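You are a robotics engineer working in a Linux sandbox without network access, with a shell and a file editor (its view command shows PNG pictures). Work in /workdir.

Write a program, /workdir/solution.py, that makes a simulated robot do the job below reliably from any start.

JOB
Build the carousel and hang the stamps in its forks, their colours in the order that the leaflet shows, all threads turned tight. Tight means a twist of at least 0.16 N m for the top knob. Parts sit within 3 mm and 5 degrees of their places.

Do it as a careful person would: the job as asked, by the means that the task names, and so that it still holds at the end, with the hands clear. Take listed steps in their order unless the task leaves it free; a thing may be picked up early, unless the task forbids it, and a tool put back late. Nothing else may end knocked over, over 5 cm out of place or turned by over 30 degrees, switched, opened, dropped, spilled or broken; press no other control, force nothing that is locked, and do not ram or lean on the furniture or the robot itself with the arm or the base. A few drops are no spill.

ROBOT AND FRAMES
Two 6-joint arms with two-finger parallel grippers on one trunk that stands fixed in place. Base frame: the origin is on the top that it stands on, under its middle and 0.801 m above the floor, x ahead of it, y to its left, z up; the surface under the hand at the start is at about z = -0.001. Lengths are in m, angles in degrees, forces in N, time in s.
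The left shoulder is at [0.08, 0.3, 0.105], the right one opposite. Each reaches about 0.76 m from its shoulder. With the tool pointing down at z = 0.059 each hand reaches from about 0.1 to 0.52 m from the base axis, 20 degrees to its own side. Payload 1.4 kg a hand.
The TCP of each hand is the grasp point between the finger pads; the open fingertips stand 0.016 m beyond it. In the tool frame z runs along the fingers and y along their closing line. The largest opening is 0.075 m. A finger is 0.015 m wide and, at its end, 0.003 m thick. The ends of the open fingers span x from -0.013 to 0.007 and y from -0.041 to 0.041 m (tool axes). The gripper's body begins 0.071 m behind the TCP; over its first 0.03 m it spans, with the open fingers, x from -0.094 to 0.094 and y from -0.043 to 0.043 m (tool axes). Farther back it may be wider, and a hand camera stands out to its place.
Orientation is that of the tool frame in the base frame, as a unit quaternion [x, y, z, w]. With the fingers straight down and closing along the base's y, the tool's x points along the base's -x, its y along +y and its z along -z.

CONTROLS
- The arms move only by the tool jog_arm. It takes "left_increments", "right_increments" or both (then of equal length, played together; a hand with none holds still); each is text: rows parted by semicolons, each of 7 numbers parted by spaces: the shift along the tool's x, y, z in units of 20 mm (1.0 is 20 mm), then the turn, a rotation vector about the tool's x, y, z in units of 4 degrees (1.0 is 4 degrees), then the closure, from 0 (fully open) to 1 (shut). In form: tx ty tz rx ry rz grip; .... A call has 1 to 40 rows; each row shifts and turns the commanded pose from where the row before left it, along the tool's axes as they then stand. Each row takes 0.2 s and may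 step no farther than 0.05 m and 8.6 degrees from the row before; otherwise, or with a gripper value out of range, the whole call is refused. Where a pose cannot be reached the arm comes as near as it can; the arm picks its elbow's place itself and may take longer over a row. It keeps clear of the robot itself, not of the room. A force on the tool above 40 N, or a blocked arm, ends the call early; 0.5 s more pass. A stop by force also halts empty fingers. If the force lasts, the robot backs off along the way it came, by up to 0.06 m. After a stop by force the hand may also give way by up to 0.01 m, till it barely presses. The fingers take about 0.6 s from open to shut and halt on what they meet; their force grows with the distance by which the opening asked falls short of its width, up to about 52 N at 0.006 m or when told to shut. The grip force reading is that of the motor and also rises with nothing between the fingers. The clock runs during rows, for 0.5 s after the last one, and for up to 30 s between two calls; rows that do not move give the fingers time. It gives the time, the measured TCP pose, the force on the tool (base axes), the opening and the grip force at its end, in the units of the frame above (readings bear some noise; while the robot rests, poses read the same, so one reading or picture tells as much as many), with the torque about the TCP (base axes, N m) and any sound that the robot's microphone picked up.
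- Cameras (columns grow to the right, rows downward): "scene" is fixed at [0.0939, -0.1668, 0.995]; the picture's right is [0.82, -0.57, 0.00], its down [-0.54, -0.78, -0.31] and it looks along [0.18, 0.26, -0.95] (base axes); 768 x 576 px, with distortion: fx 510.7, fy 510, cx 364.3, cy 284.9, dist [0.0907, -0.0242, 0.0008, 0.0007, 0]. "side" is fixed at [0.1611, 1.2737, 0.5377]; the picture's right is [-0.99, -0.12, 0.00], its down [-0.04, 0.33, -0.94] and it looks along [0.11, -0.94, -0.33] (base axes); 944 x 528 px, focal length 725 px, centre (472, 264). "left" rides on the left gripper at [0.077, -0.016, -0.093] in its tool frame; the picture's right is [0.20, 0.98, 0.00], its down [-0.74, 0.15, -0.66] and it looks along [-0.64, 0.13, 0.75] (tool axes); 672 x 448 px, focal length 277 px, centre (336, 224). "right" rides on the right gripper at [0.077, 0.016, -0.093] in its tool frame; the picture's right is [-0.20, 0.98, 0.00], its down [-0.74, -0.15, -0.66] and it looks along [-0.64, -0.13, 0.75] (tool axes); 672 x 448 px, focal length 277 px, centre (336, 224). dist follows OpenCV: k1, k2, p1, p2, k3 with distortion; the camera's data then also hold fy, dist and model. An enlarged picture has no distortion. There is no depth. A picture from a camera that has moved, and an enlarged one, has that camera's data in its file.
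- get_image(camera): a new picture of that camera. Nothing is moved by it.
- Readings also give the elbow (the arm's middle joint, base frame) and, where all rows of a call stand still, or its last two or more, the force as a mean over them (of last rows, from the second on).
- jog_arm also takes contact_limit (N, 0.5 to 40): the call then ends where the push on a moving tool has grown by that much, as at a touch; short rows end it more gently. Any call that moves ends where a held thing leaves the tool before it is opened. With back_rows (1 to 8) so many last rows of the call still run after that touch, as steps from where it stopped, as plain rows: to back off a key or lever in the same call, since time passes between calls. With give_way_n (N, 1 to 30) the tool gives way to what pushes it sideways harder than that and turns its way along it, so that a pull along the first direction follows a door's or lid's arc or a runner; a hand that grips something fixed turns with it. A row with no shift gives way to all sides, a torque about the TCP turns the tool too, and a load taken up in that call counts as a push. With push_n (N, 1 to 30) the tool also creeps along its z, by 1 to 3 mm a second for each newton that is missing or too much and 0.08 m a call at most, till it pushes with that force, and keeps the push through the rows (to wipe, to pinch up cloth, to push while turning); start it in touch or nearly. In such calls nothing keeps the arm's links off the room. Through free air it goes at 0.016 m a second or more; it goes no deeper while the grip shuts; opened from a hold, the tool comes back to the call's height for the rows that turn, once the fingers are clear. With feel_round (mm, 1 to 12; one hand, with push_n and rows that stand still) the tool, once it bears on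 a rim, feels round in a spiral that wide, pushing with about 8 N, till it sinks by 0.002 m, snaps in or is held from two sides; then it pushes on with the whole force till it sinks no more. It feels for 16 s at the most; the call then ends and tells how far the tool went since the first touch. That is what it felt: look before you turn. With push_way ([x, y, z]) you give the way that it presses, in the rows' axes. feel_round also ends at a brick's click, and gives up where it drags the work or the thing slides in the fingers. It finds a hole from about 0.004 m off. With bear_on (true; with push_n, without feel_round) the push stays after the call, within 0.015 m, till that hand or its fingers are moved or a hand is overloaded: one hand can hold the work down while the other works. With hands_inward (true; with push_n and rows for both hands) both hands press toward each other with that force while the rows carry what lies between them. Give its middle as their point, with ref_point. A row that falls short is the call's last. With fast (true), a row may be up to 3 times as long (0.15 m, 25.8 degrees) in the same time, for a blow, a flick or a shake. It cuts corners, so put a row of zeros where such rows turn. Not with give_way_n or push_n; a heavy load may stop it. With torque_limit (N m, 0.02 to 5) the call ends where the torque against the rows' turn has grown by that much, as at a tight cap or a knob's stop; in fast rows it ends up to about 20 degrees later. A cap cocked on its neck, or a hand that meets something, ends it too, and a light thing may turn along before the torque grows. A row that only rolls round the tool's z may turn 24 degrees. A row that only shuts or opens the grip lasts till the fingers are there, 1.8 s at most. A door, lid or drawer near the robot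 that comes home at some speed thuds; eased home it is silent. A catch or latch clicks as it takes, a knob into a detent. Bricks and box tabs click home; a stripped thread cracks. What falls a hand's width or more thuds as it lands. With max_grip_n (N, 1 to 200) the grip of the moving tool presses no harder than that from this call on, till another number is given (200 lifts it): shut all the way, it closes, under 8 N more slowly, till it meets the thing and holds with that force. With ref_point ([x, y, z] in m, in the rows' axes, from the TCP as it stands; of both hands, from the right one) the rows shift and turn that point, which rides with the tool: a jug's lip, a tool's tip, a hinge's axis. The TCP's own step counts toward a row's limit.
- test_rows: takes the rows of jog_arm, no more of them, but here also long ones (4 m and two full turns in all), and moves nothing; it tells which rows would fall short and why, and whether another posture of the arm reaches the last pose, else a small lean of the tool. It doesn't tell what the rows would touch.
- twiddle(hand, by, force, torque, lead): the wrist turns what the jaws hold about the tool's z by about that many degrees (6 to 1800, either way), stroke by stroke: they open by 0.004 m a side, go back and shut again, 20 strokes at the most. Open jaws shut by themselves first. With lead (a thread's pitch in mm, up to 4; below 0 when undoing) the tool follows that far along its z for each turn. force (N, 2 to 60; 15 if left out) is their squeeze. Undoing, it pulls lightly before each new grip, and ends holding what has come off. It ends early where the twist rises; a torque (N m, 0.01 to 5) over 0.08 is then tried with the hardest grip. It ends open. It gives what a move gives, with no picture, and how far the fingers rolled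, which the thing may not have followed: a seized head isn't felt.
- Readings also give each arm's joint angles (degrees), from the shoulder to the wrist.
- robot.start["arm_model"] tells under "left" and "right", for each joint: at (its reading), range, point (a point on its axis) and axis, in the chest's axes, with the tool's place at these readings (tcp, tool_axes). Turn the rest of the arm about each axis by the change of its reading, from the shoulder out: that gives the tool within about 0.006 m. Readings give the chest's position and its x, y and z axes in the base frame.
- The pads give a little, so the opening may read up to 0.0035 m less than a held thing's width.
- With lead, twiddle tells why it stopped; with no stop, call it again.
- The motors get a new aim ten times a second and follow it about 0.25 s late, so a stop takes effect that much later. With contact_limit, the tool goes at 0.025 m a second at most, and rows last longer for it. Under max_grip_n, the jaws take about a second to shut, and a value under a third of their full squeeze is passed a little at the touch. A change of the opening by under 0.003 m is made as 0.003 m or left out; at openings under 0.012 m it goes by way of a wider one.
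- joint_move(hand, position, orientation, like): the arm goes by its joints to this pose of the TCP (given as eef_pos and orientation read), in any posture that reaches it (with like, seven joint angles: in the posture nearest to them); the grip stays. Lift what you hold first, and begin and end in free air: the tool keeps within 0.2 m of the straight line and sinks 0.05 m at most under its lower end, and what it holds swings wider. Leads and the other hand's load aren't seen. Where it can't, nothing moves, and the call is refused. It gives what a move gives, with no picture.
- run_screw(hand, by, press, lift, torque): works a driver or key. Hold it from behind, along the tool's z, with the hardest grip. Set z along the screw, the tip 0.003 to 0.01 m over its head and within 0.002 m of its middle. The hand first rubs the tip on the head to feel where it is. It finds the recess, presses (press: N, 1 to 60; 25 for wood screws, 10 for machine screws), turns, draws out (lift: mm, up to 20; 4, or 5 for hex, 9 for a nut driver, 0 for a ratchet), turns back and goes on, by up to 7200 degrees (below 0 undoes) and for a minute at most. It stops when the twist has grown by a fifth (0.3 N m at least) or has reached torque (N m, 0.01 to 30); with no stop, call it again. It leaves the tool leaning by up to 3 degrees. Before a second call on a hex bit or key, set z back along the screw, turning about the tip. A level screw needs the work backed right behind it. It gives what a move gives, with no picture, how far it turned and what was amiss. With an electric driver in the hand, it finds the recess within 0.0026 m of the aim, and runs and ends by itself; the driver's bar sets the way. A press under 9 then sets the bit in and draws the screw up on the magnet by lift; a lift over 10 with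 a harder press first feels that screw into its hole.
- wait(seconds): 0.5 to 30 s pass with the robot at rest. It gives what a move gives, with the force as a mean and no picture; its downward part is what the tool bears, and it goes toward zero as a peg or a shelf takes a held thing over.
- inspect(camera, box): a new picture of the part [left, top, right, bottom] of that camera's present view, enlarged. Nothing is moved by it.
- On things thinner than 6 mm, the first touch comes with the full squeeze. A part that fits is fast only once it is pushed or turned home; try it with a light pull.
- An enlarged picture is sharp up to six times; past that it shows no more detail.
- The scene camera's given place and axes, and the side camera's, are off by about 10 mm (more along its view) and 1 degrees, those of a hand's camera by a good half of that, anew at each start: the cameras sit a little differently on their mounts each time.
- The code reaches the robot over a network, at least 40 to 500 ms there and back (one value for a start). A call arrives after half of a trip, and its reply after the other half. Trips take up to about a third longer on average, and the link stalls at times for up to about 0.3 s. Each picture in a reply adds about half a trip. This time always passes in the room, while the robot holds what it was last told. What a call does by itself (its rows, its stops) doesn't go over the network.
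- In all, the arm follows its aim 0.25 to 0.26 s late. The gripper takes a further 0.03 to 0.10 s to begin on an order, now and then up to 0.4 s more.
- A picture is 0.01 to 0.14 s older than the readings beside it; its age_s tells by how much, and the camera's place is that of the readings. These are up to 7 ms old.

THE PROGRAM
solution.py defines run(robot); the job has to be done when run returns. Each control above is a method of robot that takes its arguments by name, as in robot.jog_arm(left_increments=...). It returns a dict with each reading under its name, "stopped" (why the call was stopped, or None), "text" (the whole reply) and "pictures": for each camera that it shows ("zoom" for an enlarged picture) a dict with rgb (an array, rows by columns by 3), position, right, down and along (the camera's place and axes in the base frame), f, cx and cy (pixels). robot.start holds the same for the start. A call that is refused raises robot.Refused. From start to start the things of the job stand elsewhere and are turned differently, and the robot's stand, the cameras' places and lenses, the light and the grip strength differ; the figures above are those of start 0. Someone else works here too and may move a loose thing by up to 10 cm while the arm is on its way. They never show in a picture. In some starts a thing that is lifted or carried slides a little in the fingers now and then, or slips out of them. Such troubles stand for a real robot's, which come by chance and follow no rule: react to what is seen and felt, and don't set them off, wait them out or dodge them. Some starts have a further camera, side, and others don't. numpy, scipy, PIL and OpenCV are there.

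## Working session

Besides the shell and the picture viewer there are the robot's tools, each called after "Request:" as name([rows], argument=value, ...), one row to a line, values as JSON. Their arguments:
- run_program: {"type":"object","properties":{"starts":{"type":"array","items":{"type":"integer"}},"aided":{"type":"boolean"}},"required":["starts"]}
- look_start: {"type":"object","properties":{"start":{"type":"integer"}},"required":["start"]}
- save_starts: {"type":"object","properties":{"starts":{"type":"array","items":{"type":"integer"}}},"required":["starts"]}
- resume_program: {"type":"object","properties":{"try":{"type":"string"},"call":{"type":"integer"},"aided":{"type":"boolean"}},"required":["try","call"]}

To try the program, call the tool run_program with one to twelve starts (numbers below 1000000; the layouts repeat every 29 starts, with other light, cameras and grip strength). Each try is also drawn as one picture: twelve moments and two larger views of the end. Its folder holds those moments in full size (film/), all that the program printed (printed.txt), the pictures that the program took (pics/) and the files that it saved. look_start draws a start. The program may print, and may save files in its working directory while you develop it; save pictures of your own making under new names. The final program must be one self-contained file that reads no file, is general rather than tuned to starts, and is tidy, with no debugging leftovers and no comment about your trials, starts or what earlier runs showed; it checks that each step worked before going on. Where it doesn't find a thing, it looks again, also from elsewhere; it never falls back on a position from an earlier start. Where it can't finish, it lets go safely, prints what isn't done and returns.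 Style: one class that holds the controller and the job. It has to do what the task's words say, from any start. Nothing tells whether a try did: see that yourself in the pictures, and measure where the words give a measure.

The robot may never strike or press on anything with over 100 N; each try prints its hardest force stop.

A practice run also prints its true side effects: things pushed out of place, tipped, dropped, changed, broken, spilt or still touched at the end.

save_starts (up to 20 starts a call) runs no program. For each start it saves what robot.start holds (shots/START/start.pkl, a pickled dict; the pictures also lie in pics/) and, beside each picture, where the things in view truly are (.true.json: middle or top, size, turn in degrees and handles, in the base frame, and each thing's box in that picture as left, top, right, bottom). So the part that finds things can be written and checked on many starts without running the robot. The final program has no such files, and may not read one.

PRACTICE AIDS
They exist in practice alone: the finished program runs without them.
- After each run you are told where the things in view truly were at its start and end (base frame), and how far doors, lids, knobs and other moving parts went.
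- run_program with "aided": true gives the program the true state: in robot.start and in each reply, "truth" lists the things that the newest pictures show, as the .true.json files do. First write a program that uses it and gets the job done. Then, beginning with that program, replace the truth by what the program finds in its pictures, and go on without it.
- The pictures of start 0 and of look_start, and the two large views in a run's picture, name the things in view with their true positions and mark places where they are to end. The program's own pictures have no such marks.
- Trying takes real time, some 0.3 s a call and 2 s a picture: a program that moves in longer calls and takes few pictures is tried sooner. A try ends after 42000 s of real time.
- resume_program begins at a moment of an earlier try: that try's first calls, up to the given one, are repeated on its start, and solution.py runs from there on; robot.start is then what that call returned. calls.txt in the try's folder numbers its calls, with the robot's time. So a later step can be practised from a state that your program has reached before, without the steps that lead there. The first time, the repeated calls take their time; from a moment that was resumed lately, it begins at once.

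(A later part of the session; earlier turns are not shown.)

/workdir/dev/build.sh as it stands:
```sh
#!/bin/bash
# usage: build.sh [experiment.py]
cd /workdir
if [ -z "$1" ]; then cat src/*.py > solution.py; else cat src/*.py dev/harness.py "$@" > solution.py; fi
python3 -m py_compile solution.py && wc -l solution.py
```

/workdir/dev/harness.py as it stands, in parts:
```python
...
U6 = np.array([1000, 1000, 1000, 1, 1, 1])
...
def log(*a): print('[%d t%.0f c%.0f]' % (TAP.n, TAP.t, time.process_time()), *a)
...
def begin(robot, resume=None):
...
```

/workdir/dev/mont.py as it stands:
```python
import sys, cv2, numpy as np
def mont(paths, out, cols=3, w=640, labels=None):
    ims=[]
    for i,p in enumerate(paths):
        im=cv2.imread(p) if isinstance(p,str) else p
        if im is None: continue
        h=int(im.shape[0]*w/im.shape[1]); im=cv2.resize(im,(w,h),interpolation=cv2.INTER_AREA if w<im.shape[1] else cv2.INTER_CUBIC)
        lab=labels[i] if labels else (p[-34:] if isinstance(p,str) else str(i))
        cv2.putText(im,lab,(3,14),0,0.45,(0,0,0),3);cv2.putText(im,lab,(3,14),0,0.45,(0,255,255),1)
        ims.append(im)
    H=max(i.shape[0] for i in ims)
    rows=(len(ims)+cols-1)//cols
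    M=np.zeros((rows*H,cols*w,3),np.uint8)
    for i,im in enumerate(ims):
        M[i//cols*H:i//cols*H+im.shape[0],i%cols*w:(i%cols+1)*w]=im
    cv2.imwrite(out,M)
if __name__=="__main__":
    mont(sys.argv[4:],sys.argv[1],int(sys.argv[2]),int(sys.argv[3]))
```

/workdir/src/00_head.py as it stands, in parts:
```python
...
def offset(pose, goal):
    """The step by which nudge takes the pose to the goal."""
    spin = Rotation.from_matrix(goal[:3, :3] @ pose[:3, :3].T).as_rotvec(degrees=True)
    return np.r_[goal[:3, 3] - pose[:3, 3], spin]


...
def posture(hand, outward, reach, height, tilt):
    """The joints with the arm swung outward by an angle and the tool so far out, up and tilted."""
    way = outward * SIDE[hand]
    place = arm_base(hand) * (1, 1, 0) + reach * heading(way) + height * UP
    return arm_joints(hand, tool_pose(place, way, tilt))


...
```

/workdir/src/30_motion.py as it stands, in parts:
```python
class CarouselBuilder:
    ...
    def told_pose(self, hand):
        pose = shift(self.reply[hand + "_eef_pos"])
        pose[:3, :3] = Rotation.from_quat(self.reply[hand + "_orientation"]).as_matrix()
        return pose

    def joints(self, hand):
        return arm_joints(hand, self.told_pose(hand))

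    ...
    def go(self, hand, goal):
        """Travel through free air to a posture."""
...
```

```bash
cd /workdir && d=$(ls -d runs/* | tail -1); echo $d; cat $d/log.txt | cut -c1-200
```

```text
runs/008_start0
[114 t0 c3] plan tube left cost 4.2 pick facing -70 tilt 57, place facing -30 tilt 57 [372.93  99.86  58.97]
[117 t172 c3]    match left tube 0.89 [ 1.6 -3.9  2.6 -0.3  0.3  0.3]
[120 t176 c3]   steer 3 [ 0.3 -0.1 -0.1 -0.2  0.1  0. ] lag [-0.06  0.04  0.47 -0.75 -0.22 -0.4 ]
[121 t176 c3]    match left tube 0.78 [-0.7  0.1  0.1 -0.1 -0.1  2.2]
[123 t179 c3]   steer 2 [ 0.6 -0.2 -0.2  0.2  0.2  0.3] lag [-0.08  0.17  0.08 -0.42 -0.11 -0.2 ]
[124 t180 c3]   opening 0 -> 0.016 52.0
[126 t182 c3]    match left tube 0.82 [ 0.4 -0.2  0.3 -1.8 -1.9  0.4]
[126 t182 c3] plan tube left cost 4.7 pick facing -70 tilt 57, place facing -32 tilt 55 [372.93  99.86  58.97]
[130 t193 c3]    match left tube 0.82 [-0.1 -0.   0.1  0.3  1.2  0.9]
[130 t193 c3]    match left foot 0.67 [ 1.9 -0.8 -1.3 -0.5  0.1  0.5]
[130 t193 c4]    match right tube 0.80 [-0.7 -0.3  0.9  1.4  1.3  0.1]
[130 t193 c4]    match right foot 0.72 [-0.5 -1.9 -0.4  0.2  0.  -0.8]
[130 t193 c4]  rod [-0.2   0.6  16.36] lean 1.8 F [0.1, -0.5, -2.7]
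[132 t196 c4]   steer 2 [ 0.2  0.3 -0.  -0.   0.1  0.1] lag [ 0.07 -0.33  0.66 -1.16  0.01  0.01]
[134 t196 c4]    match left tube 0.86 [-0.3  0.2 -0.3 -0.  -0.1  0.8]
[134 t196 c4]    match left foot 0.75 [ 3.1 -2.1 -1.7 -0.4  0.   0.5]
[134 t196 c4]    match right tube 0.78 [ 1.5  2.2  0.5  1.6 -1.   0.3]
[134 t196 c4]    match right foot 0.69 [-1.6 -1.5  0.8  0.2  0.1 -0.7]
[134 t196 c4]  rod [-0.    0.42  9.01] lean 0.3 F [2.9, -2.2, 2.7]
[138 t201 c4]   steer 4 [-0.2 -0.3 -0.8  0.3  0.1 -0. ] lag [ 0.14  0.39  0.03 -0.18  0.09  0.14]
[140 t201 c4]    match left tube 0.85 [ 0.1 -0.2 -0.1  0.2  0.4  0.7]
[140 t201 c4]    match left foot 0.72 [ 4.7 -0.9 -1.6  0.  -0.1  0.3]
[140 t201 c4]    match right tube 0.78 [ 0.4 -0.1  0.9  0.9 -0.4 -0. ]
[140 t201 c4]    match right foot 0.69 [ 2.7  3.2 -0.5  0.1  0.2  0.1]
[140 t201 c4]  rod [-0.14 -1.1   5.23] lean 0.3 F [0.0, -1.4, 1.8]
[144 t206 c4]   steer 4 [-0.6  0.3 -0.6 -0.   0.2 -0.1] lag [-0.09 -0.04  0.21 -0.48 -0.33 -0.29]
[146 t206 c4]    match left tube 0.85 [-0.2  0.2  0.2 -0.  -0.2  1.8]
[146 t206 c4]    match left foot 0.76 [ 3.3 -1.6 -1.  -0.3 -0.   0.3]
[146 t206 c5]    match right tube 0.81 [-0.3  0.5  1.2  0.9 -0.3 -0. ]
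[146 t206 c5]    match right foot 0.70 [2.2 2.8 1.4 0.1 0.3 0.2]
[146 t206 c5]  rod [0.62 0.02 3.15] lean 0.3 F [-2.4, 1.5, -4.1]
[150 t210 c5]   steer 4 [ 0.9  0.7  0.6  0.1 -0.1  0.2] lag [-0.01  0.31 -0.21 -0.47 -0.02 -0.09]
[152 t210 c5]    match left tube 0.82 [-0.   0.1  0.2 -0.  -0.2 -0.4]
[152 t210 c5]    match left foot 0.79 [ 4.5 -3.4 -1.7  0.3 -0.1 -0. ]
[152 t210 c5]    match right tube 0.81 [ 1.3  2.5  1.1  1.2 -0.8 -0.1]
[152 t210 c5]    match right foot 0.73 [ 0.2  0.8  1.4  0.3  0.3 -0.2]
[152 t210 c5]  rod [-0.57  0.47  1.76] lean 0.2 F [-1.6, 3.0, -3.4]
[155 t214 c5]   steer 3 [ 0.2 -0.   0.2 -0.3  0.2 -0.2] lag [ 0.16 -0.1   0.44 -0.89  0.4  -0.09]
[157 t214 c5]    match left tube 0.81 [-0.1  0.  -0.  -0.8 -1.6  1. ]
[157 t214 c5]    match left foot 0.80 [ 2.9 -1.1 -0.5 -0.1 -0.1  0.3]
[157 t214 c5]    match right tube 0.79 [-0.1  1.2  0.8  0.7 -0.  -0.4]
[157 t214 c5]    match right foot 0.72 [2.1 4.1 0.2 0.1 0.1 0.1]
[157 t214 c5]  rod [0.17 0.12 1.85] lean 0.3 F [2.8, -0.9, 3.6]
[160 t217 c5]    match left tube 0.77 [-0.  -0.3  0.  -0.4 -0.6  1.3]
[160 t217 c5]    match left foot 0.87 [ 2.4 -0.7  0.2  0.3 -0.5  1.1]
[160 t217 c6]    match right tube 0.77 [ 1.4  2.3  0.4  0.5 -0.4 -0.6]
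[160 t217 c6]    match right foot 0.78 [ 0.8  1.8 -0.   0.3  0.2 -0.4]
[160 t217 c6]  rod [-0.39  0.25 -8.01] lean 0.1 F [1.7, -0.1, 2.6]
[162 t225 c6]   opening 0.026999999999999996 -> 0.0269 0.0
[164 t228 c6]    match left tube 0.69 [ 1.7 -0.6  0.1  0.1 -0.3 -0.4]
[165 t229 c6] MARK part0
[165 t229 c6] plan large wheel right cost 3.8 pick facing 10 tilt 42, place facing 54 tilt 42 [374.28  97.6  120.2 ]
[168 t235 c7]    match right large wheel 0.82 [ 1.8  0.9  2.8  0.1 -0.1 -0.2]
[171 t239 c7]   steer 3 [-0.1 -0.2  0.5 -0.2  0.1  0.2] lag [-0.06  0.21  0.24 -0.37  0.16  0.13]
[172 t239 c7]    match right large wheel 0.80 [-0.7  1.9 -0.2 -0.   0.1  0.4]
[174 t242 c7]   steer 2 [-0.4 -0.1  0.1 -0.2 -0.3 -0.2] lag [-0.05  0.17  0.47 -0.96 -0.38 -0.27]
[175 t244 c7]   opening 0 -> 0.0219 51.9
[177 t246 c7]    match right large wheel 0.78 [ 0.2  0.2  0.3  0.2 -0.1 -0.8]
[177 t246 c7] plan large wheel right cost 3.6 pick facing 10 tilt 41, place facing 55 tilt 42 [374.28  97.6  120.2 ]
[181 t253 c8]    match right large wheel 0.77 [ 0.   0.3 -0.7 -0.1  0.1 -0. ]
[181 t253 c8]    match right foot 0.78 [-4.6  0.7  1.7  0.2  0.1  0.3]
[181 t253 c8]    match left large wheel 0.63 [-5.4  3.9 -2.3 -0.5  0.2  0.3]
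[181 t253 c8]    match left foot 0.86 [ 1.   0.5  2.6 -0.1  0.  -0. ]
[181 t253 c8]  rod [ 2.56 -3.63 12.94] lean 0.4 F [1.5, 0.8, 1.5]
[185 t259 c8]   steer 4 [ 1.   1.   1.9  0.2 -0.2  0. ] lag [ 0.07 -0.45  0.57 -1.25  0.2   0.33]
[187 t259 c8]    match right large wheel 0.77 [-0.3  0.3  0.1  0.  -0.  -0.1]
[187 t259 c8]    match right foot 0.85 [ 0.6  0.2  0.6  0.  -0.  -0.1]
[187 t259 c8]    match left large wheel 0.59 [-5.9  4.2 -1.9 -0.4  0.2 -0.6]
[187 t259 c8]    match left foot 0.79 [ 1.7 -0.2  1.9  0.2 -0.2 -0.1]
[187 t259 c8]  rod [-1.34 -0.4   6.37] lean 0.6 F [5.6, 5.5, 3.6]
[189 t262 c8]   steer 2 [-0.1  0.  -0.2 -0.1 -0.1  0.2] lag [ 0.03 -0.39  0.37 -1.2   0.17  0.  ]
[191 t262 c9]    match right large wheel 0.76 [ 0.5 -0.   0.3  0.1 -0.1  0. ]
[191 t262 c9]    match right foot 0.83 [ 2.2  0.5 -3.  -0.1  0.1  0.4]
[191 t262 c9]    match left large wheel 0.64 [-6.1  4.3 -1.5 -0.4  0.  -0.4]
[191 t262 c9]    match left foot 0.85 [ 2.  -0.   2.6 -0.2  0.  -0. ]
[191 t262 c9]  rod [-0.64  0.54  4.52] lean 0.1 F [-2.1, -2.2, -5.6]
[194 t266 c9]   steer 3 [-0.1  0.1 -0.3 -0.1 -0.   0.1] lag [-0.1  -0.38  0.37 -1.08  0.02 -0.13]
[196 t266 c9]    match right large wheel 0.77 [-0.3 -0.2 -0.5  0.  -0.   0. ]
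[196 t266 c9]    match right foot 0.87 [ 0.5 -0.5 -0.1  0.  -0.  -0. ]
[196 t266 c9]    match left large wheel 0.65 [-5.9  4.  -2.5 -0.5  0.2 -0.4]
[196 t266 c9]    match left foot 0.83 [ 5.4 -2.1  1.5 -0.   0.   0. ]
[196 t266 c9]  rod [-0.86  0.28  2.82] lean 0.1 F [0.2, -0.5, -2.2]
[200 t270 c9]   steer 4 [-0.8 -0.3  0.3 -0.1  0.   0. ] lag [ 0.01 -0.7   0.96 -1.43  0.06 -0.09]
[202 t270 c10]    match right large wheel 0.75 [-0.2  0.   0.2  0.1  0.1 -0. ]
[202 t270 c10]    match right foot 0.79 [ 0.5  1.1 -1.2 -0.1  0.1  0.5]
[202 t270 c10]    match left large wheel 0.69 [-4.8  3.7 -1.9 -0.6  0.2 -0.3]
[202 t270 c10]    match left foot 0.87 [ 5.  -1.5  0.  -0.4  0.3  0.1]
[202 t270 c10]  rod [0.71 0.04 2.31] lean 0.2 F [4.3, 5.4, 2.6]
[206 t275 c10]   steer 4 [-0.3 -0.8 -1.7 -0.2  0.2 -0.2] lag [ 0.04 -0.    0.37 -0.61 -0.15  0.05]
[208 t275 c10]    match right large wheel 0.78 [ 0.2 -0.  -0.   0.1 -0.  -0. ]
[208 t275 c10]    match right foot 0.82 [-0.8  0.2 -1.  -0.  -0.1 -0. ]
[208 t275 c10]    match left large wheel 0.67 [ 0.1  1.3 -1.5 -0.4 -0.  -0.2]
[208 t275 c10]    match left foot 0.85 [ 1.3  0.1  1.3 -0.1  0.  -0. ]
[208 t275 c10]  rod [1.52 0.83 4.58] lean 0.3 F [0.3, -1.0, 0.7]
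[212 t281 c10]   steer 4 [ 0.5  0.3  3.   0.2 -0.2 -0.1] lag [ 0.05 -0.33  0.27 -1.08  0.13 -0.1 ]
[213 t282 c10] STOPPED stopped in row 3 (right hand): the force on the tool changed by as much as was asked; the commanded pose now lies on the row's line, as far along as the tool got
[215 t282 c11]    match right large wheel 0.76 [-0.1  0.  -0.1  0.  -0.   0. ]
[215 t282 c11]    match right foot 0.86 [-0.3  0.8 -0.  -0.  -0.1 -0.1]
[215 t282 c11]    match left large wheel 0.71 [ 0.3  1.1 -1.8 -0.3  0.1  0.1]
[215 t282 c11]    match left foot 0.86 [ 1.2  0.5  0.5 -0.1  0.  -0. ]
[215 t282 c11]  rod [-0.26 -0.84 -4.07] lean 0.6 F [-1.6, -1.7, -4.7]
[216 t284 c11] STOPPED stopped in row 2 (right hand): the force on the tool changed by as much as was asked; the commanded pose now lies on the row's line, as far along as the tool got
[217 t286 c11] SOUND heard thud
[217 t286 c11]   opening 0.033 -> 0.033 0.0
[219 t288 c11]    match right large wheel 0.74 [ 2.  -0.1 -0.   0.4 -0.3 -0.7]
[220 t290 c11] MARK part1
[220 t290 c11] plan tube left cost 0.6 pick facing -70 tilt 57, place facing -30 tilt 57 [373.53 100.15 109.14]
[223 t297 c11]    match left tube 0.70 [ 1.2 -3.2  4.1 -0.1  0.4 -0.2]
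[226 t301 c11]   steer 3 [ 0.1  0.5  0.1 -0.1  0.2  0.1] lag [ 0.05  0.2   0.88 -1.2  -0.35 -1.06]
[227 t301 c12]    match left tube 0.66 [-0.5 -0.8  0.2 -0.1 -0.1  0.2]
[231 t306 c12]   steer 4 [ 0.5 -0.1  1.2 -0.1 -0.2 -0. ] lag [ 0.   -0.53  1.25 -1.02 -0.03 -0.66]
[232 t307 c12]   opening 0 -> 0.0166 51.9
[234 t310 c12]    match left tube 0.74 [ 0.8  0.7  0.1 -0.3 -0.9  0. ]
[234 t310 c12] plan tube left cost 0.8 pick facing -70 tilt 57, place facing -30 tilt 56 [373.53 100.15 109.14]
[238 t316 c12]    match left tube 0.86 [ 0.5 -0.9  0.5 -0.1 -0.3 -2.2]
[238 t316 c12]    match left foot 0.71 [ 1.  -0.6 -1.5 -0.7  0.1 -0.5]
[238 t316 c12]    match right tube 0.76 [ 0.3 -0.4  1.5  0.4 -0.5  0. ]
[238 t316 c12]    match right foot 0.69 [-1.6 -1.4 -0.1  0.1 -0.1 -0.4]
[238 t316 c12]  rod [ 1.09  1.15 16.34] lean 0.5 F [1.2, 0.3, -3.3]
[242 t322 c12]   steer 4 [ 1.   0.2  1.8  0.  -0.3 -0.1] lag [ 0.13 -0.25  0.48 -1.06 -0.04 -0.33]
[244 t322 c12]    match left tube 0.88 [ 0.8 -0.1 -0.5  0.   0.2 -0.2]
[244 t322 c12]    match left foot 0.79 [ 2.8 -2.3 -1.4 -0.1 -0.1 -0.3]
[244 t322 c12]    match right tube 0.79 [ 1.7  3.   0.7  0.9 -0.8  0.4]
[244 t322 c12]    match right foot 0.72 [ 0.6  1.5  0.4  0.  -0.  -0.1]
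[244 t322 c12]  rod [-0.61  1.01  7.24] lean 0.2 F [2.2, -0.8, 1.2]
[245 t324 c12]   steer 1 [ 0.2  0.2 -0.3 -0.1 -0.2  0. ] lag [ 0.13 -0.25  0.48 -1.06 -0.04 -0.33]
[247 t324 c12]    match left tube 0.88 [-0.6  0.3  0.   0.6  1.8  0. ]
[247 t324 c13]    match left foot 0.75 [ 2.9 -0.9 -1.1  0.1 -0.1 -0.4]
[247 t324 c13]    match right tube 0.77 [-1.   2.   1.7  0.5 -0.2 -0.1]
[247 t324 c13]    match right foot 0.72 [-2.6  0.1  1.6  0.2  0.1 -0.6]
[247 t324 c13]  rod [-0.76 -0.2   4.57] lean 0.2 F [3.8, -0.5, 2.3]
[250 t327 c13]   steer 3 [-0.1 -0.2  0.5  0.3 -0.1  0. ] lag [-0.33 -0.32  0.83 -1.72 -0.78 -0.67]
[252 t327 c13]    match left tube 0.84 [-0.5  0.   0.2 -0.1 -0.1 -0. ]
[252 t327 c13]    match left foot 0.77 [ 2.7  0.8 -0.   0.  -0.  -0.4]
[252 t327 c13]    match right tube 0.79 [-0.3  2.   1.3  1.3 -1.2 -0.1]
[252 t327 c13]    match right foot 0.69 [1.3 4.6 1.7 0.1 0.3 0.1]
[252 t327 c13]  rod [-0.71 -1.82  1.81] lean 0.5 F [1.3, -2.2, 3.1]
[256 t332 c13]   steer 4 [ 0.2  0.3  0.1 -0.  -0.   0.1] lag [-0.15 -0.37  0.78 -0.7  -0.49 -0.92]
[258 t332 c13]    match left tube 0.86 [ 0.1 -0.1  0.1 -0.2 -0.2 -0.1]
[258 t332 c13]    match left foot 0.73 [ 2.9 -2.6 -4.   0.2  0.   0.1]
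[258 t332 c13]    match right tube 0.80 [ 0.2  2.9  1.5  0.8 -0.5 -0.3]
[258 t332 c13]    match right foot 0.71 [ 1.5  4.1  0.9 -0.   0.1  0.1]
[258 t332 c13]  rod [0.67 0.73 3.71] lean 0.2 F [2.8, -2.1, 2.2]
[262 t337 c13]   steer 4 [-0.1 -0.3 -0.1 -0.2 -0.1  0.1] lag [-0.16 -0.4   0.85 -1.45 -0.51 -0.75]
[264 t337 c13]    match left tube 0.86 [-0.8  0.6  0.2 -0.2 -0.2  0. ]
[264 t337 c13]    match left foot 0.78 [ 2.1 -0.  -0.  -0.  -0.  -0.2]
[264 t337 c13]    match right tube 0.80 [-1.7  1.9  1.7  0.6 -0.5 -0. ]
[264 t337 c13]    match right foot 0.74 [-0.7  2.5  3.   0.2  0.2 -0.1]
[264 t337 c14]  rod [-0.67  0.18  2.11] lean 0.1 F [1.9, -1.8, 2.2]
[265 t338 c14]   steer 1 [ 0.4 -0.2  0.1 -0.   0.1 -0. ] lag [-0.16 -0.4   0.85 -1.45 -0.51 -0.75]
[268 t340 c14]    match left tube 0.82 [-1.5  0.2  0.5 -0.   0.1 -0.2]
[268 t340 c14]    match left foot 0.89 [ 2.1 -0.4 -0.  -0.1 -0.1 -0.2]
[268 t340 c14]    match right tube 0.82 [-1.5  1.   1.3  0.4 -0.1  0. ]
[268 t340 c14]    match right foot 0.84 [-0.8  2.   0.2  0.1  0.1 -0.1]
[268 t340 c14]  rod [-0.76  0.23 -8.07] lean 0.1 F [3.6, -2.4, 3.5]
[270 t347 c14]   opening 0.026999999999999996 -> 0.0266 0.2
[272 t349 c14]    match left tube 0.74 [-1.2 -1.   1.6  0.3 -0.  -0.8]
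[273 t351 c14] MARK part2
[273 t351 c14] plan small wheel left cost 1.2 pick facing -50 tilt 42, place facing -36 tilt 42 [372.81  98.26 175.96]
[276 t359 c14]    match left small wheel 0.73 [ 2.1 -2.   5.5 -0.4 -0.1  0.4]
[280 t364 c14]   steer 4 [-0.7  0.6 -2.8 -0.1  0.2  0. ] lag [ 0.19 -0.49  1.18 -0.8   0.21 -0.54]
[281 t364 c14]    match left small wheel 0.76 [-2.7 -0.9  0.5 -0.1  0.  -0.3]
[285 t369 c14]   steer 4 [ 4.6 -7.  -9.4 -0.3  0.1  0.1] lag [-0.45  3.51 -2.82 -2.38 -0.65 -0.34]
[286 t370 c14]   opening 0 -> 0.0 40.0
[287 t371 c14]   opening 0.04 -> 0.04 0.1
Traceback (most recent call last):
  File "solution.py", line 1580, in run
    b.pick(p.hand,t,p.grasp)
    ~~~~~~^^^^^^^^^^^^^^^^^^
  File "solution.py", line 1412, in pick
    raise RuntimeError(f"the fingers missed the {thing.name}")
RuntimeError: the fingers missed the small wheel
[289 t373 c14] MARK fail
```

```bash
cd /workdir && cat > dev/jl.py <<'EOF'
import sys,numpy as np
np.set_printoptions(suppress=True,precision=2,linewidth=200,sign=' ',floatmode='fixed')
J=np.loadtxt(sys.argv[1]+'/joints.txt');last={}
for r in J:
    aim,q=r[3:9],r[9:15]
    if int(sys.argv[2])<=r[0]<=int(sys.argv[3]) and r[1] in last:
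        print(int(r[0]),int(r[1]),int(r[2]),'daim',(aim-last[r[1]][0]),'dq',q-last[r[1]][1],'aim-q',aim-q)
    last[r[1]]=aim,q
EOF
python3 dev/jl.py runs/008_start0 182 216 | sed 's/  */ /g'; python3 dev/jl.py runs/008_start0 277 286| sed 's/  */ /g'; grep -E '^(213|216|282|285) ' runs/008_start0/replies.txt | cut -c1-900
```

```text
182 -1 1 daim [ 0.53 -1.09 3.60 -2.37 0.42 0.60] dq [ 0.50 -0.82 3.64 -2.40 -0.01 -0.00] aim-q [ 0.06 -0.24 0.09 -0.98 0.10 0.13]
183 -1 1 daim [ 0.11 -0.40 -0.38 -0.02 0.48 0.41] dq [ 0.12 -0.12 -0.97 0.02 0.44 0.23] aim-q [ 0.04 -0.52 0.67 -1.02 0.15 0.31]
184 -1 1 daim [-0.02 -0.28 0.58 -0.04 0.04 0.17] dq [-0.04 0.06 -0.31 0.51 0.03 0.10] aim-q [ 0.07 -0.86 1.57 -1.57 0.15 0.39]
185 -1 1 daim [ 0.03 -0.34 0.89 -0.55 0.01 0.08] dq [ 0.02 -0.75 1.88 -0.87 -0.03 0.13] aim-q [ 0.07 -0.45 0.57 -1.25 0.20 0.33]
188 -1 1 daim [-0.09 -1.04 2.58 -2.10 -0.04 -0.08] dq [-0.05 -1.11 2.79 -2.15 -0.01 0.25] aim-q [ 0.03 -0.39 0.37 -1.20 0.17 0.00]
189 -1 1 daim [-0.04 0.07 -0.20 0.05 -0.03 -0.33] dq [-0.07 0.12 -0.35 0.13 0.00 -0.07] aim-q [ 0.06 -0.45 0.52 -1.28 0.14 -0.26]
192 -1 1 daim [-0.11 -0.14 0.53 -0.36 0.02 0.16] dq [ 0.02 -0.14 0.32 -0.28 0.06 0.00] aim-q [-0.07 -0.44 0.72 -1.36 0.10 -0.10]
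193 -1 1 daim [-0.10 -0.06 0.35 -0.16 -0.07 -0.10] dq [-0.07 -0.11 0.70 -0.44 0.01 -0.08] aim-q [-0.11 -0.38 0.37 -1.08 0.02 -0.13]
194 -1 1 daim [-0.03 0.06 -0.35 0.28 -0.08 -0.03] dq [-0.07 0.04 -0.38 0.28 -0.11 0.08] aim-q [-0.07 -0.37 0.40 -1.08 0.05 -0.24]
197 -1 1 daim [-0.11 -0.01 0.05 -0.12 -0.02 -0.00] dq [-0.12 -0.16 -0.11 -0.15 0.08 -0.19] aim-q [-0.06 -0.22 0.56 -1.05 -0.05 -0.05]
198 -1 1 daim [ 0.04 0.17 0.19 0.04 -0.07 0.08] dq [ 0.01 0.43 -0.45 0.44 -0.15 0.10] aim-q [-0.03 -0.48 1.21 -1.45 0.03 -0.08]
199 -1 1 daim [ 0.03 -0.27 0.64 -0.41 0.08 -0.03] dq [ 0.05 -0.14 0.90 -0.29 0.10 -0.01] aim-q [-0.05 -0.61 0.96 -1.57 0.01 -0.09]
200 -1 1 daim [-0.02 -0.13 -0.25 -0.12 -0.02 -0.02] dq [-0.08 -0.04 -0.26 -0.27 -0.08 -0.03] aim-q [ 0.01 -0.70 0.96 -1.43 0.06 -0.09]
203 -1 1 daim [ 0.11 0.16 -0.31 0.36 0.15 0.01] dq [ 0.15 -0.20 -0.09 0.23 0.24 0.06] aim-q [-0.02 -0.34 0.75 -1.30 -0.02 -0.14]
204 -1 1 daim [-0.03 0.36 -0.22 0.13 -0.08 -0.05] dq [ 0.00 -0.05 0.69 -0.31 0.13 -0.00] aim-q [-0.06 0.08 -0.16 -0.85 -0.23 -0.19]
205 -1 1 daim [-0.04 0.41 -0.90 0.45 -0.21 -0.05] dq [-0.14 0.43 -1.07 0.24 -0.18 -0.12] aim-q [ 0.05 0.06 0.02 -0.64 -0.27 -0.12]
206 -1 1 daim [ 0.11 -0.01 0.17 0.21 -0.04 0.07] dq [ 0.11 0.05 -0.18 0.18 -0.16 -0.10] aim-q [ 0.04 -0.00 0.37 -0.61 -0.15 0.05]
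209 -1 1 daim [ 0.11 -0.43 1.14 -0.41 0.10 0.05] dq [ 0.08 -0.01 0.42 0.35 -0.01 0.05] aim-q [ 0.07 -0.42 1.09 -1.37 -0.03 0.05]
210 -1 1 daim [ 0.03 -0.42 0.72 -0.76 0.12 -0.01] dq [-0.07 -0.52 1.41 -0.96 -0.11 0.09] aim-q [ 0.16 -0.33 0.39 -1.16 0.19 -0.05]
211 -1 1 daim [ 0.09 0.10 -0.69 0.20 0.22 -0.09] dq [ 0.21 0.25 -1.38 0.46 0.36 -0.01] aim-q [ 0.05 -0.48 1.08 -1.42 0.05 -0.13]
212 -1 1 daim [-0.11 -0.16 0.69 -0.26 -0.14 -0.08] dq [-0.12 -0.31 1.50 -0.59 -0.21 -0.12] aim-q [ 0.05 -0.33 0.27 -1.09 0.13 -0.10]
213 -1 0 daim [ 0.06 -0.21 0.95 -0.57 0.11 0.06] dq [ 0.06 -0.21 0.95 -0.57 0.11 0.06] aim-q [ 0.05 -0.33 0.27 -1.09 0.13 -0.10]
216 -1 0 daim [-0.02 -0.24 1.24 -0.88 -0.09 -0.10] dq [-0.02 -0.24 1.24 -0.88 -0.09 -0.10] aim-q [ 0.05 -0.33 0.27 -1.09 0.13 -0.10]
277 1 1 daim [-0.04 0.70 8.89 -9.59 -0.03 -0.03] dq [ 0.01 0.83 8.45 -9.57 0.08 0.01] aim-q [ 0.10 -0.05 0.82 -1.13 0.01 -1.01]
278 1 1 daim [ 0.26 0.35 -0.03 0.32 0.52 -0.26] dq [ 0.20 0.46 0.21 -0.23 0.32 -0.40] aim-q [ 0.15 -0.16 0.59 -0.58 0.20 -0.87]
279 1 1 daim [ 0.05 -0.11 -0.23 0.55 0.19 0.14] dq [-0.00 0.04 0.06 0.10 -0.01 -0.04] aim-q [ 0.21 -0.32 0.29 -0.13 0.40 -0.70]
280 1 1 daim [ 0.06 -0.16 -0.30 0.45 0.20 0.18] dq [ 0.08 0.02 -1.19 1.12 0.39 0.02] aim-q [ 0.19 -0.49 1.19 -0.80 0.21 -0.54]
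282 1 1 daim [-0.13 4.98 -4.46 -0.48 -0.26 0.07] dq [ 0.03 2.37 -1.95 -0.12 -0.05 0.02] aim-q [ 0.03 2.12 -1.32 -1.17 0.00 -0.49]
283 1 1 daim [-0.16 1.00 -1.00 -0.36 -0.21 0.05] dq [ 0.00 0.03 -0.07 0.04 0.00 0.00] aim-q [-0.13 3.09 -2.25 -1.57 -0.22 -0.44]
284 1 1 daim [-0.16 1.00 -1.00 -0.41 -0.22 0.05] dq [ 0.00 0.00 0.00 0.00 0.00 0.00] aim-q [-0.29 4.09 -3.25 -1.98 -0.43 -0.39]
285 1 1 daim [-0.16 1.00 -1.00 -0.41 -0.22 0.05] dq [ 0.00 0.00 0.00 0.00 0.00 0.00] aim-q [-0.45 5.09 -4.25 -2.38 -0.65 -0.34]
286 1 1 daim [ 0.00 0.00 0.00 0.00 0.00 0.00] dq [-0.02 0.00 -0.19 0.27 -0.08 0.02] aim-q [-0.43 5.09 -4.06 -2.65 -0.57 -0.36]
213 jog_arm {'right_increments': 4, 'contact_limit': 8} time_s: 281.9 | left_eef_pos: [0.2657, 0.1672, 0.2282] | left_orientation: [0.255, 0.888, -0.105, 0.369] | left_contact_force: [1.1, -1.1, 0.8] | left_torque: [0.01, 0.01, 0.02] | left_width: 0.0269 | left_grasp_force: 0.1 | left_joint angles: [33.4, -33.1, 0.0, 112.8, 55.3, 91.0, 0.9] | left_elbow: [-0.0441, 0.368, 0.3261] | right_eef_pos: [0.3808, 0.0821, 0.2205] | right_orientation: [-0.41, 0.847, 0.164, 0.296] | right_contact_force: [-1.6, -1.7, -4.7] | right_torque: [0.02, 0.0, 0.02] | right_width: 0.0219 | right_grasp_force: 51.4 | right_joint angles: [48.8, 28.9, 0.0, 52.1, 59.5, 86.1, -1.5] | right_elbow: [0.1569, -0.1889, 0.3358] | right joints allow a turn about the tool's z of: [120.0, -120.0] | chest position: [0.0, 0.0, 0.105] | chest axes: [[1.0, 0.0, 0.0], [0.0, 1.0, 0.0], [0.0, 0.0, 1.0]] | stopped in row 3 (right ha
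216 jog_arm {'right_increments': 17, 'contact_limit': 12} time_s: 284.2 | left_eef_pos: [0.2657, 0.1672, 0.2282] | left_orientation: [0.255, 0.888, -0.105, 0.369] | left_contact_force: [-0.6, -0.2, -0.2] | left_torque: [-0.01, -0.02, -0.01] | left_width: 0.0269 | left_grasp_force: 0.0 | left_joint angles: [33.4, -33.1, 0.0, 112.8, 55.3, 91.0, 0.9] | left_elbow: [-0.0441, 0.368, 0.3261] | right_eef_pos: [0.381, 0.0823, 0.2167] | right_orientation: [-0.411, 0.847, 0.164, 0.295] | right_contact_force: [-3.3, -4.8, -5.0] | right_torque: [0.09, -0.07, -0.03] | right_width: 0.0219 | right_grasp_force: 52.4 | right_joint angles: [48.8, 28.8, 0.0, 53.1, 58.8, 86.1, -1.5] | right_elbow: [0.1569, -0.1889, 0.3358] | right joints allow a turn about the tool's z of: [120.0, -120.0] | chest position: [0.0, 0.0, 0.105] | chest axes: [[1.0, 0.0, 0.0], [0.0, 1.0, 0.0], [0.0, 0.0, 1.0]] | stopped in row 2
282 jog_arm {'left_increments': 4} time_s: 365.9 | left_eef_pos: [0.3198, -0.2532, 0.0539] | left_orientation: [0.415, 0.826, -0.18, 0.337] | left_contact_force: [-3.3, 8.3, -0.6] | left_torque: [-0.01, 0.02, -0.02] | left_width: 0.0397 | left_grasp_force: 0.1 | left_joint angles: [66.4, 50.2, 0.0, 57.7, 27.8, 98.3, 9.7] | left_elbow: [0.1492, 0.096, 0.2741] | left hand out of reach, approached as far as the arm can: row 3 (row 3: the arm would meet the other arm; short by 0.005 m and 0.0 degrees) | right_eef_pos: [0.2602, -0.3024, 0.2028] | right_orientation: [0.0, 0.975, -0.008, 0.223] | right_contact_force: [1.4, 0.8, 1.8] | right_torque: [-0.03, -0.04, -0.04] | right_width: 0.033 | right_grasp_force: 0.1 | right_joint angles: [0.2, -26.4, 0.0, 107.6, 73.0, 91.1, 0.1] | right_elbow: [-0.0369, -0.3002, 0.3411] | left joints allow a turn about the tool's z of: [0.0, -110.0] | chest posi
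285 jog_arm {'left_increments': 1} time_s: 368.7 | left_eef_pos: [0.3198, -0.2533, 0.054] | left_orientation: [0.415, 0.826, -0.18, 0.337] | left_contact_force: [-3.1, 8.7, -1.4] | left_torque: [-0.02, 0.03, -0.06] | left_width: 0.0397 | left_grasp_force: 0.0 | left_joint angles: [66.4, 50.2, 0.0, 57.7, 27.8, 98.2, 9.7] | left_elbow: [0.1492, 0.096, 0.2741] | left hand out of reach, approached as far as the arm can: row 1 (row 1: the arm would meet the other arm; short by 0.005 m and 0.0 degrees) | right_eef_pos: [0.2602, -0.3024, 0.2028] | right_orientation: [0.0, 0.975, -0.008, 0.223] | right_contact_force: [2.2, 1.1, 2.1] | right_torque: [-0.03, -0.06, -0.04] | right_width: 0.033 | right_grasp_force: 0.0 | right_joint angles: [0.2, -26.4, 0.0, 107.6, 73.0, 91.1, 0.1] | right_elbow: [-0.0381, -0.2999, 0.341] | left joints allow a turn about the tool's z of: [0.0, -110.0] | chest positi
```

```bash
cd /workdir && d=runs/008_start0/ov; python3 dev/mont.py /tmp/m.png 3 560 $d/0121* $d/0156* $d/0157* $d/0172* $d/0195* $d/0196* $d/0214* $d/0215* $d/0281*
```

```text
(no output)
```

View /tmp/m.png

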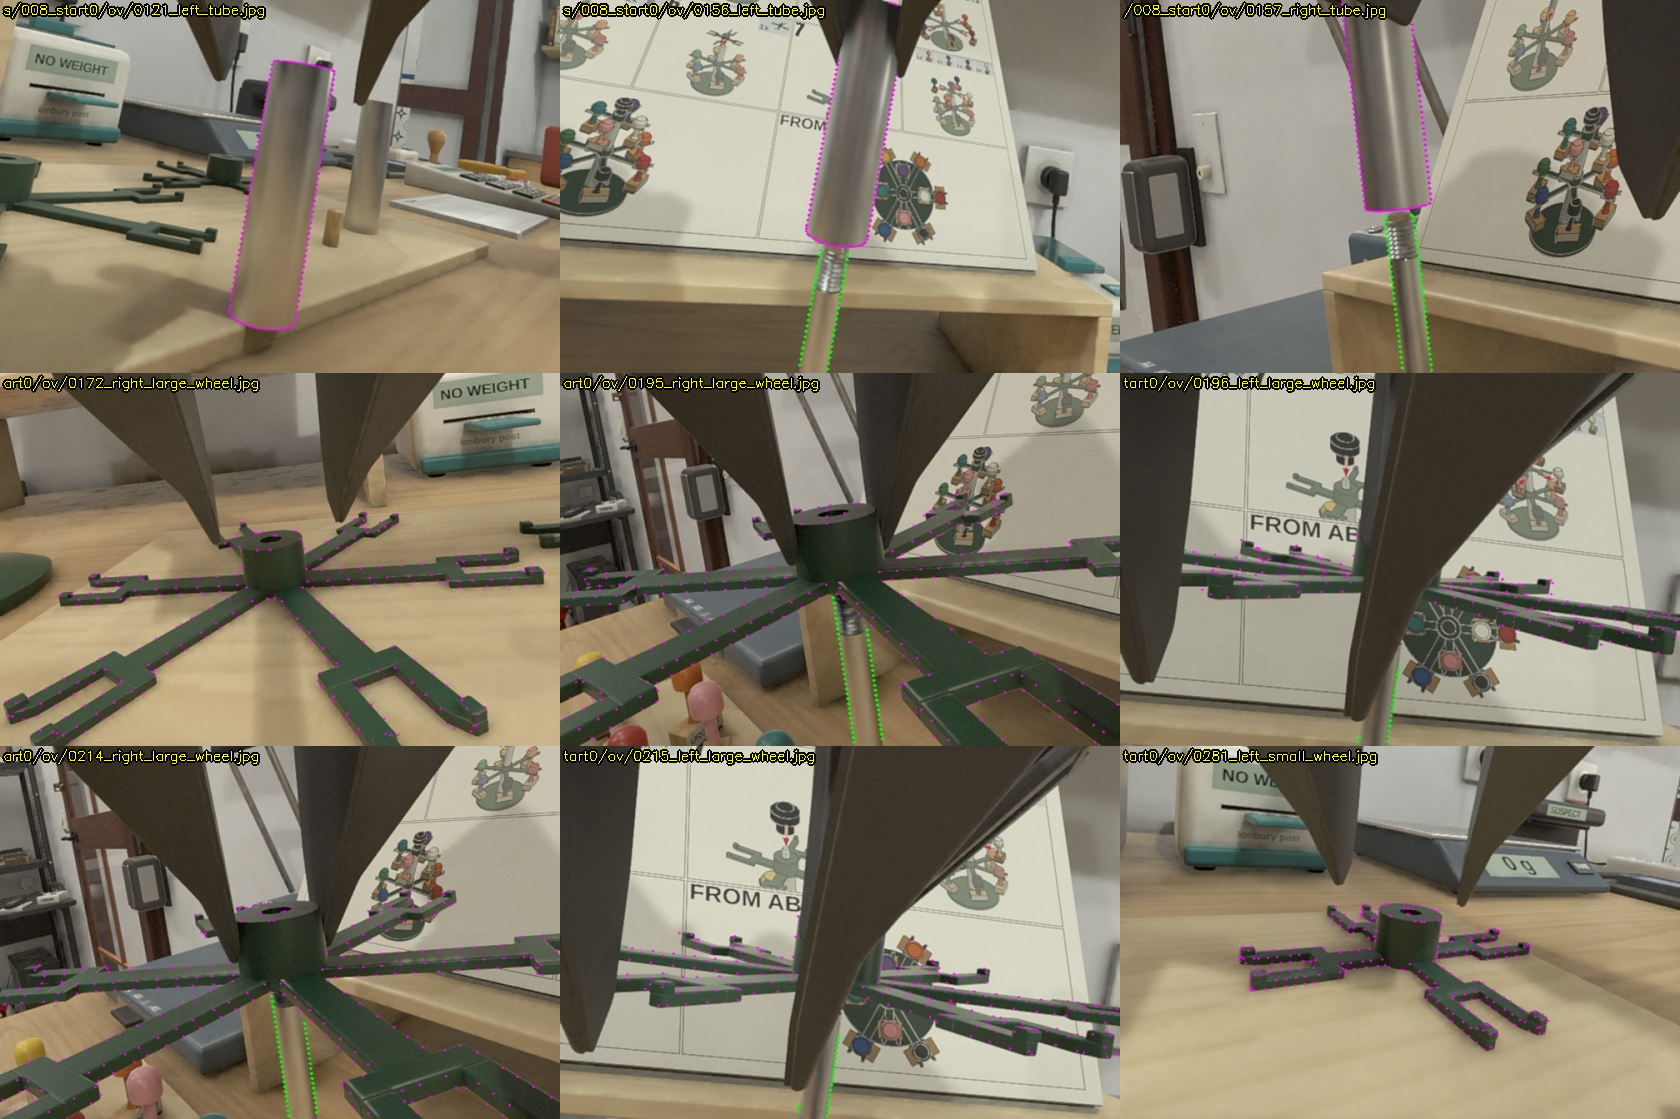

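```bash
cd /workdir && cat > dev/e6.py <<'EOF'
def run(robot):
    b=begin(robot,'007_start0/mark_survey.pkl')
    h='right'
    b.go(h,posture(h,-20,0.36,0.22,45))
    def seq(name,steps,**o):
        log(name); out=[]
        for rows in steps:
            a=b.told_pose(h); R=a[:3,:3]
            txt='; '.join(' '.join('%.5f'%v for v in [*(R.T@np.array(r,float)/20),0,0,0,0]) for r in rows)
            b.reply=b.robot.jog_arm(right_increments=txt,**o)
            out.append(np.r_[offset(a,b.told_pose(h))*U6])
        out=np.array(out)
        for k in range(3): print('   ','xyz'[k],out[:,k].round(1))
        print('    r',norm(out[:,3:],axis=1).round(1))
    Z=(0,0,0)
    seq('zero',[[Z]]*4)
    seq('tiny z',[[(0,0,-0.02)]]*12)
    seq('0.3 z',[[(0,0,-0.3)]]*12)
    seq('1 z',[[(0,0,-1)]]*12)
    seq('3 z',[[(0,0,-3)]]*12)
    seq('3 z + zeros',[[(0,0,3),Z,Z,Z]]*12)
    seq('6x0.5 z',[[(0,0,-0.5)]*6]*12)
    seq('3 z contact',[[(0,0,3)]]*12,contact_limit=30)
    seq('0.3 x',[[(0.3,0,0)]]*12)
    seq('0.3 y',[[(0,0.3,0)]]*12)
    seq('0.3 -y',[[(0,-0.3,0)]]*12)
EOF
dev/build.sh dev/e6.py
```

```text
1597 solution.py
```

Request:
resume_program(try="007_start0", call=114)

```text
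start 0: the program ran to its end; ended at 299 s after 125 calls; force stops 0; side effects: none; picture: runs/009_start0/film.png
truly, at the start (base frame, m): carousel foot middle [0.381, 0.091, 0.102], turned 78.0 degrees; spacer tube middle [0.21, -0.082, 0.041], turned -9.0 degrees; large wheel middle [0.338, -0.091, 0.016], turned -101.0 degrees; office stamp middle [0.386, 0.31, 0.041], turned -101.0 degrees; office stamp middle [0.455, 0.359, 0.041], turned 15.0 degrees; office stamp middle [0.413, 0.451, 0.041], turned -101.0 degrees; office stamp middle [0.372, 0.477, 0.041], turned 75.0 degrees; office stamp middle [0.338, 0.337, 0.041], turned 78.0 degrees; office stamp middle [0.372, 0.239, 0.041], turned -101.0 degrees; spacer tube middle [0.229, -0.22, 0.041], turned -63.0 degrees; small wheel middle [0.337, -0.251, 0.016], turned -101.0 degrees; office stamp middle [0.404, 0.384, 0.041], turned -59.0 degrees; office stamp middle [0.333, 0.393, 0.041], turned -101.0 degrees; office stamp middle [0.435, 0.223, 0.041], turned -4.0 degrees; office stamp middle [0.443, 0.311, 0.041], turned -128.0 degrees; top knob middle [0.231, 0.126, 0.015], turned 153.0 degrees
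truly, at the end (base frame, m): carousel foot middle [0.381, 0.091, 0.102], turned 78.0 degrees; spacer tube middle [0.21, -0.082, 0.041], turned -9.0 degrees; large wheel middle [0.338, -0.091, 0.016], turned -101.0 degrees; office stamp middle [0.386, 0.31, 0.041], turned -101.0 degrees; office stamp middle [0.455, 0.359, 0.041], turned 15.0 degrees; office stamp middle [0.413, 0.451, 0.041], turned -101.0 degrees; office stamp middle [0.372, 0.477, 0.041], turned 75.0 degrees; office stamp middle [0.338, 0.337, 0.041], turned 78.0 degrees; office stamp middle [0.372, 0.239, 0.041], turned -101.0 degrees; spacer tube middle [0.229, -0.22, 0.041], turned -63.0 degrees; small wheel middle [0.337, -0.251, 0.016], turned -101.0 degrees; office stamp middle [0.404, 0.384, 0.041], turned -59.0 degrees; office stamp middle [0.333, 0.393, 0.041], turned -101.0 degrees; office stamp middle [0.435, 0.223, 0.041], turned -4.0 degrees; office stamp middle [0.443, 0.311, 0.041], turned -128.0 degrees; top knob middle [0.231, 0.126, 0.015], turned 153.0 degrees
```

```bash
cd /workdir && d=$(ls -d runs/* | tail -1); echo $d; cat $d/log.txt | cut -c1-200
```

```text
runs/009_start0
[115 t165 c0] zero
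    x [0. 0. 0. 0.]
    y [0. 0. 0. 0.]
    z [0. 0. 0. 0.]
    r [0. 0. 0. 0.]
[119 t169 c1] tiny z
    x [0. 0. 0. 0. 0. 0. 0. 0. 0. 0. 0. 0.]
    y [0. 0. 0. 0. 0. 0. 0. 0. 0. 0. 0. 0.]
    z [0. 0. 0. 0. 0. 0. 0. 0. 0. 0. 0. 0.]
    r [0. 0. 0. 0. 0. 0. 0. 0. 0. 0. 0. 0.]
[131 t180 c1] 0.3 z
    x [ 0.1  0.   0.8  0.  -0.8  0.   0.   0.4  0.   0.   0.   0. ]
    y [ 0.1  0.  -0.1 -0.1  0.1  0.   0.   0.1  0.   0.   0.   0. ]
    z [-0.1  0.  -0.3  0.  -1.1  0.   0.  -0.5  0.   0.   0.   0. ]
    r [0.  0.  0.2 0.  0.3 0.  0.  0.1 0.  0.  0.  0. ]
[143 t191 c1] 1 z
    x [-0.3  0.3  0.   0.3  0.2  0.5 -0.4 -0.2  0.1  0.   0.1  0.2]
    y [-0.4  0.3 -0.3 -0.2  0.1  0.3  0.6 -0.6  0.1 -0.7  0.2  0.2]
    z [-2.4 -0.6 -1.6 -0.9 -1.  -0.7 -0.9 -0.9 -0.5 -1.1 -0.8 -1.3]
    r [0.1 0.  0.1 0.2 0.  0.1 0.2 0.1 0.1 0.2 0.  0.2]
[155 t202 c1] 3 z
    x [-0.7  0.7  0.1  0.5 -0.2  0.1 -1.   0.   0.6 -0.3 -0.6  0.6]
    y [ 1.1 -0.3 -0.2 -0.3 -0.7  1.  -0.5  0.6  0.1  0.7 -0.2 -0.1]
    z [-2.9 -2.7 -2.7 -3.  -4.3 -2.6 -3.4 -2.1 -2.9 -3.3 -2.5 -2.3]
    r [0.1 0.1 0.1 0.2 0.2 0.2 0.2 0.2 0.1 0.1 0.  0.2]
[167 t214 c1] 3 z + zeros
    x [ 1.   0.   0.1 -0.5  0.5  0.1  0.1 -1.1  0.6 -0.9  1.7 -0.6]
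    y [ 0.4  0.5 -0.5 -0.1 -0.1 -0.8  0.4 -0.3  0.4  0.5 -0.2 -0.3]
    z [2.4 2.8 3.1 3.  3.1 3.1 3.5 1.1 4.7 2.7 2.7 3.4]
    r [0.4 0.2 0.2 0.  0.1 0.1 0.  0.3 0.3 0.1 0.1 0. ]
[179 t232 c1] 6x0.5 z
    x [-0.7 -0.3 -0.7  0.1  0.2  0.  -0.4  0.3 -0.4  1.4 -0.7  0.3]
    y [-0.9  0.   0.6  0.4 -1.   0.4 -0.5  0.6 -0.1 -0.2  0.3 -0.4]
    z [-3.6 -3.3 -4.2 -3.3 -3.2 -4.4 -2.6 -2.7 -4.1 -2.4 -4.  -3.8]
    r [0.4 0.3 0.2 0.1 0.1 0.  0.  0.2 0.2 0.2 0.2 0.2]
[191 t255 c1] 3 z contact
    x [ 0.9  0.3  0.1  0.  -0.7  0.9  0.5 -0.6  0.1 -0.4 -0.7  0.4]
    y [ 0.7  0.   0.4 -0.3 -0.4  0.2  0.2  0.   0.6 -0.3  0.2 -0.6]
    z [2.4 3.9 3.6 2.3 2.9 4.6 2.6 1.9 2.6 3.8 2.4 2.9]
    r [0.3 0.2 0.2 0.  0.  0.3 0.1 0.1 0.1 0.1 0.1 0.2]
[203 t266 c1] 0.3 x
    x [1.  0.  0.5 0.1 0.  0.  0.1 0.  0.  1.1 0.  0. ]
    y [ 0.3  0.  -0.3 -0.5  0.   0.   0.1  0.   0.  -0.4  0.   0. ]
    z [ 0.4  0.   0.4  0.2  0.   0.  -0.5  0.   0.   0.2  0.   0. ]
    r [0.  0.  0.1 0.  0.  0.  0.2 0.  0.  0.1 0.  0. ]
[215 t277 c1] 0.3 y
    x [ 0.8 -0.4  0.2  0.   0.   0.4  0.  -0.5  0.   0.   0.2 -0.3]
    y [0.7 0.7 0.  0.  0.  0.4 0.  0.8 0.  0.  0.7 0.7]
    z [ 0.5  0.2 -0.3  0.   0.  -1.2  0.   0.2  0.   0.  -0.1 -0.3]
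    r [0.2 0.  0.2 0.  0.  0.2 0.  0.2 0.  0.  0.1 0.2]
[227 t288 c1] 0.3 -y
    x [ 0.   0.   0.2  0.   0.   0.6  0.  -0.2  0.  -0.1 -0.1  0. ]
    y [ 0.1  0.  -1.   0.   0.  -1.   0.  -0.5  0.  -0.5 -0.8  0. ]
    z [ 0.   0.  -0.2  0.   0.   0.2  0.  -0.1  0.  -0.2  0.6  0. ]
    r [0.  0.  0.3 0.  0.  0.2 0.  0.  0.  0.1 0.2 0.1]
```

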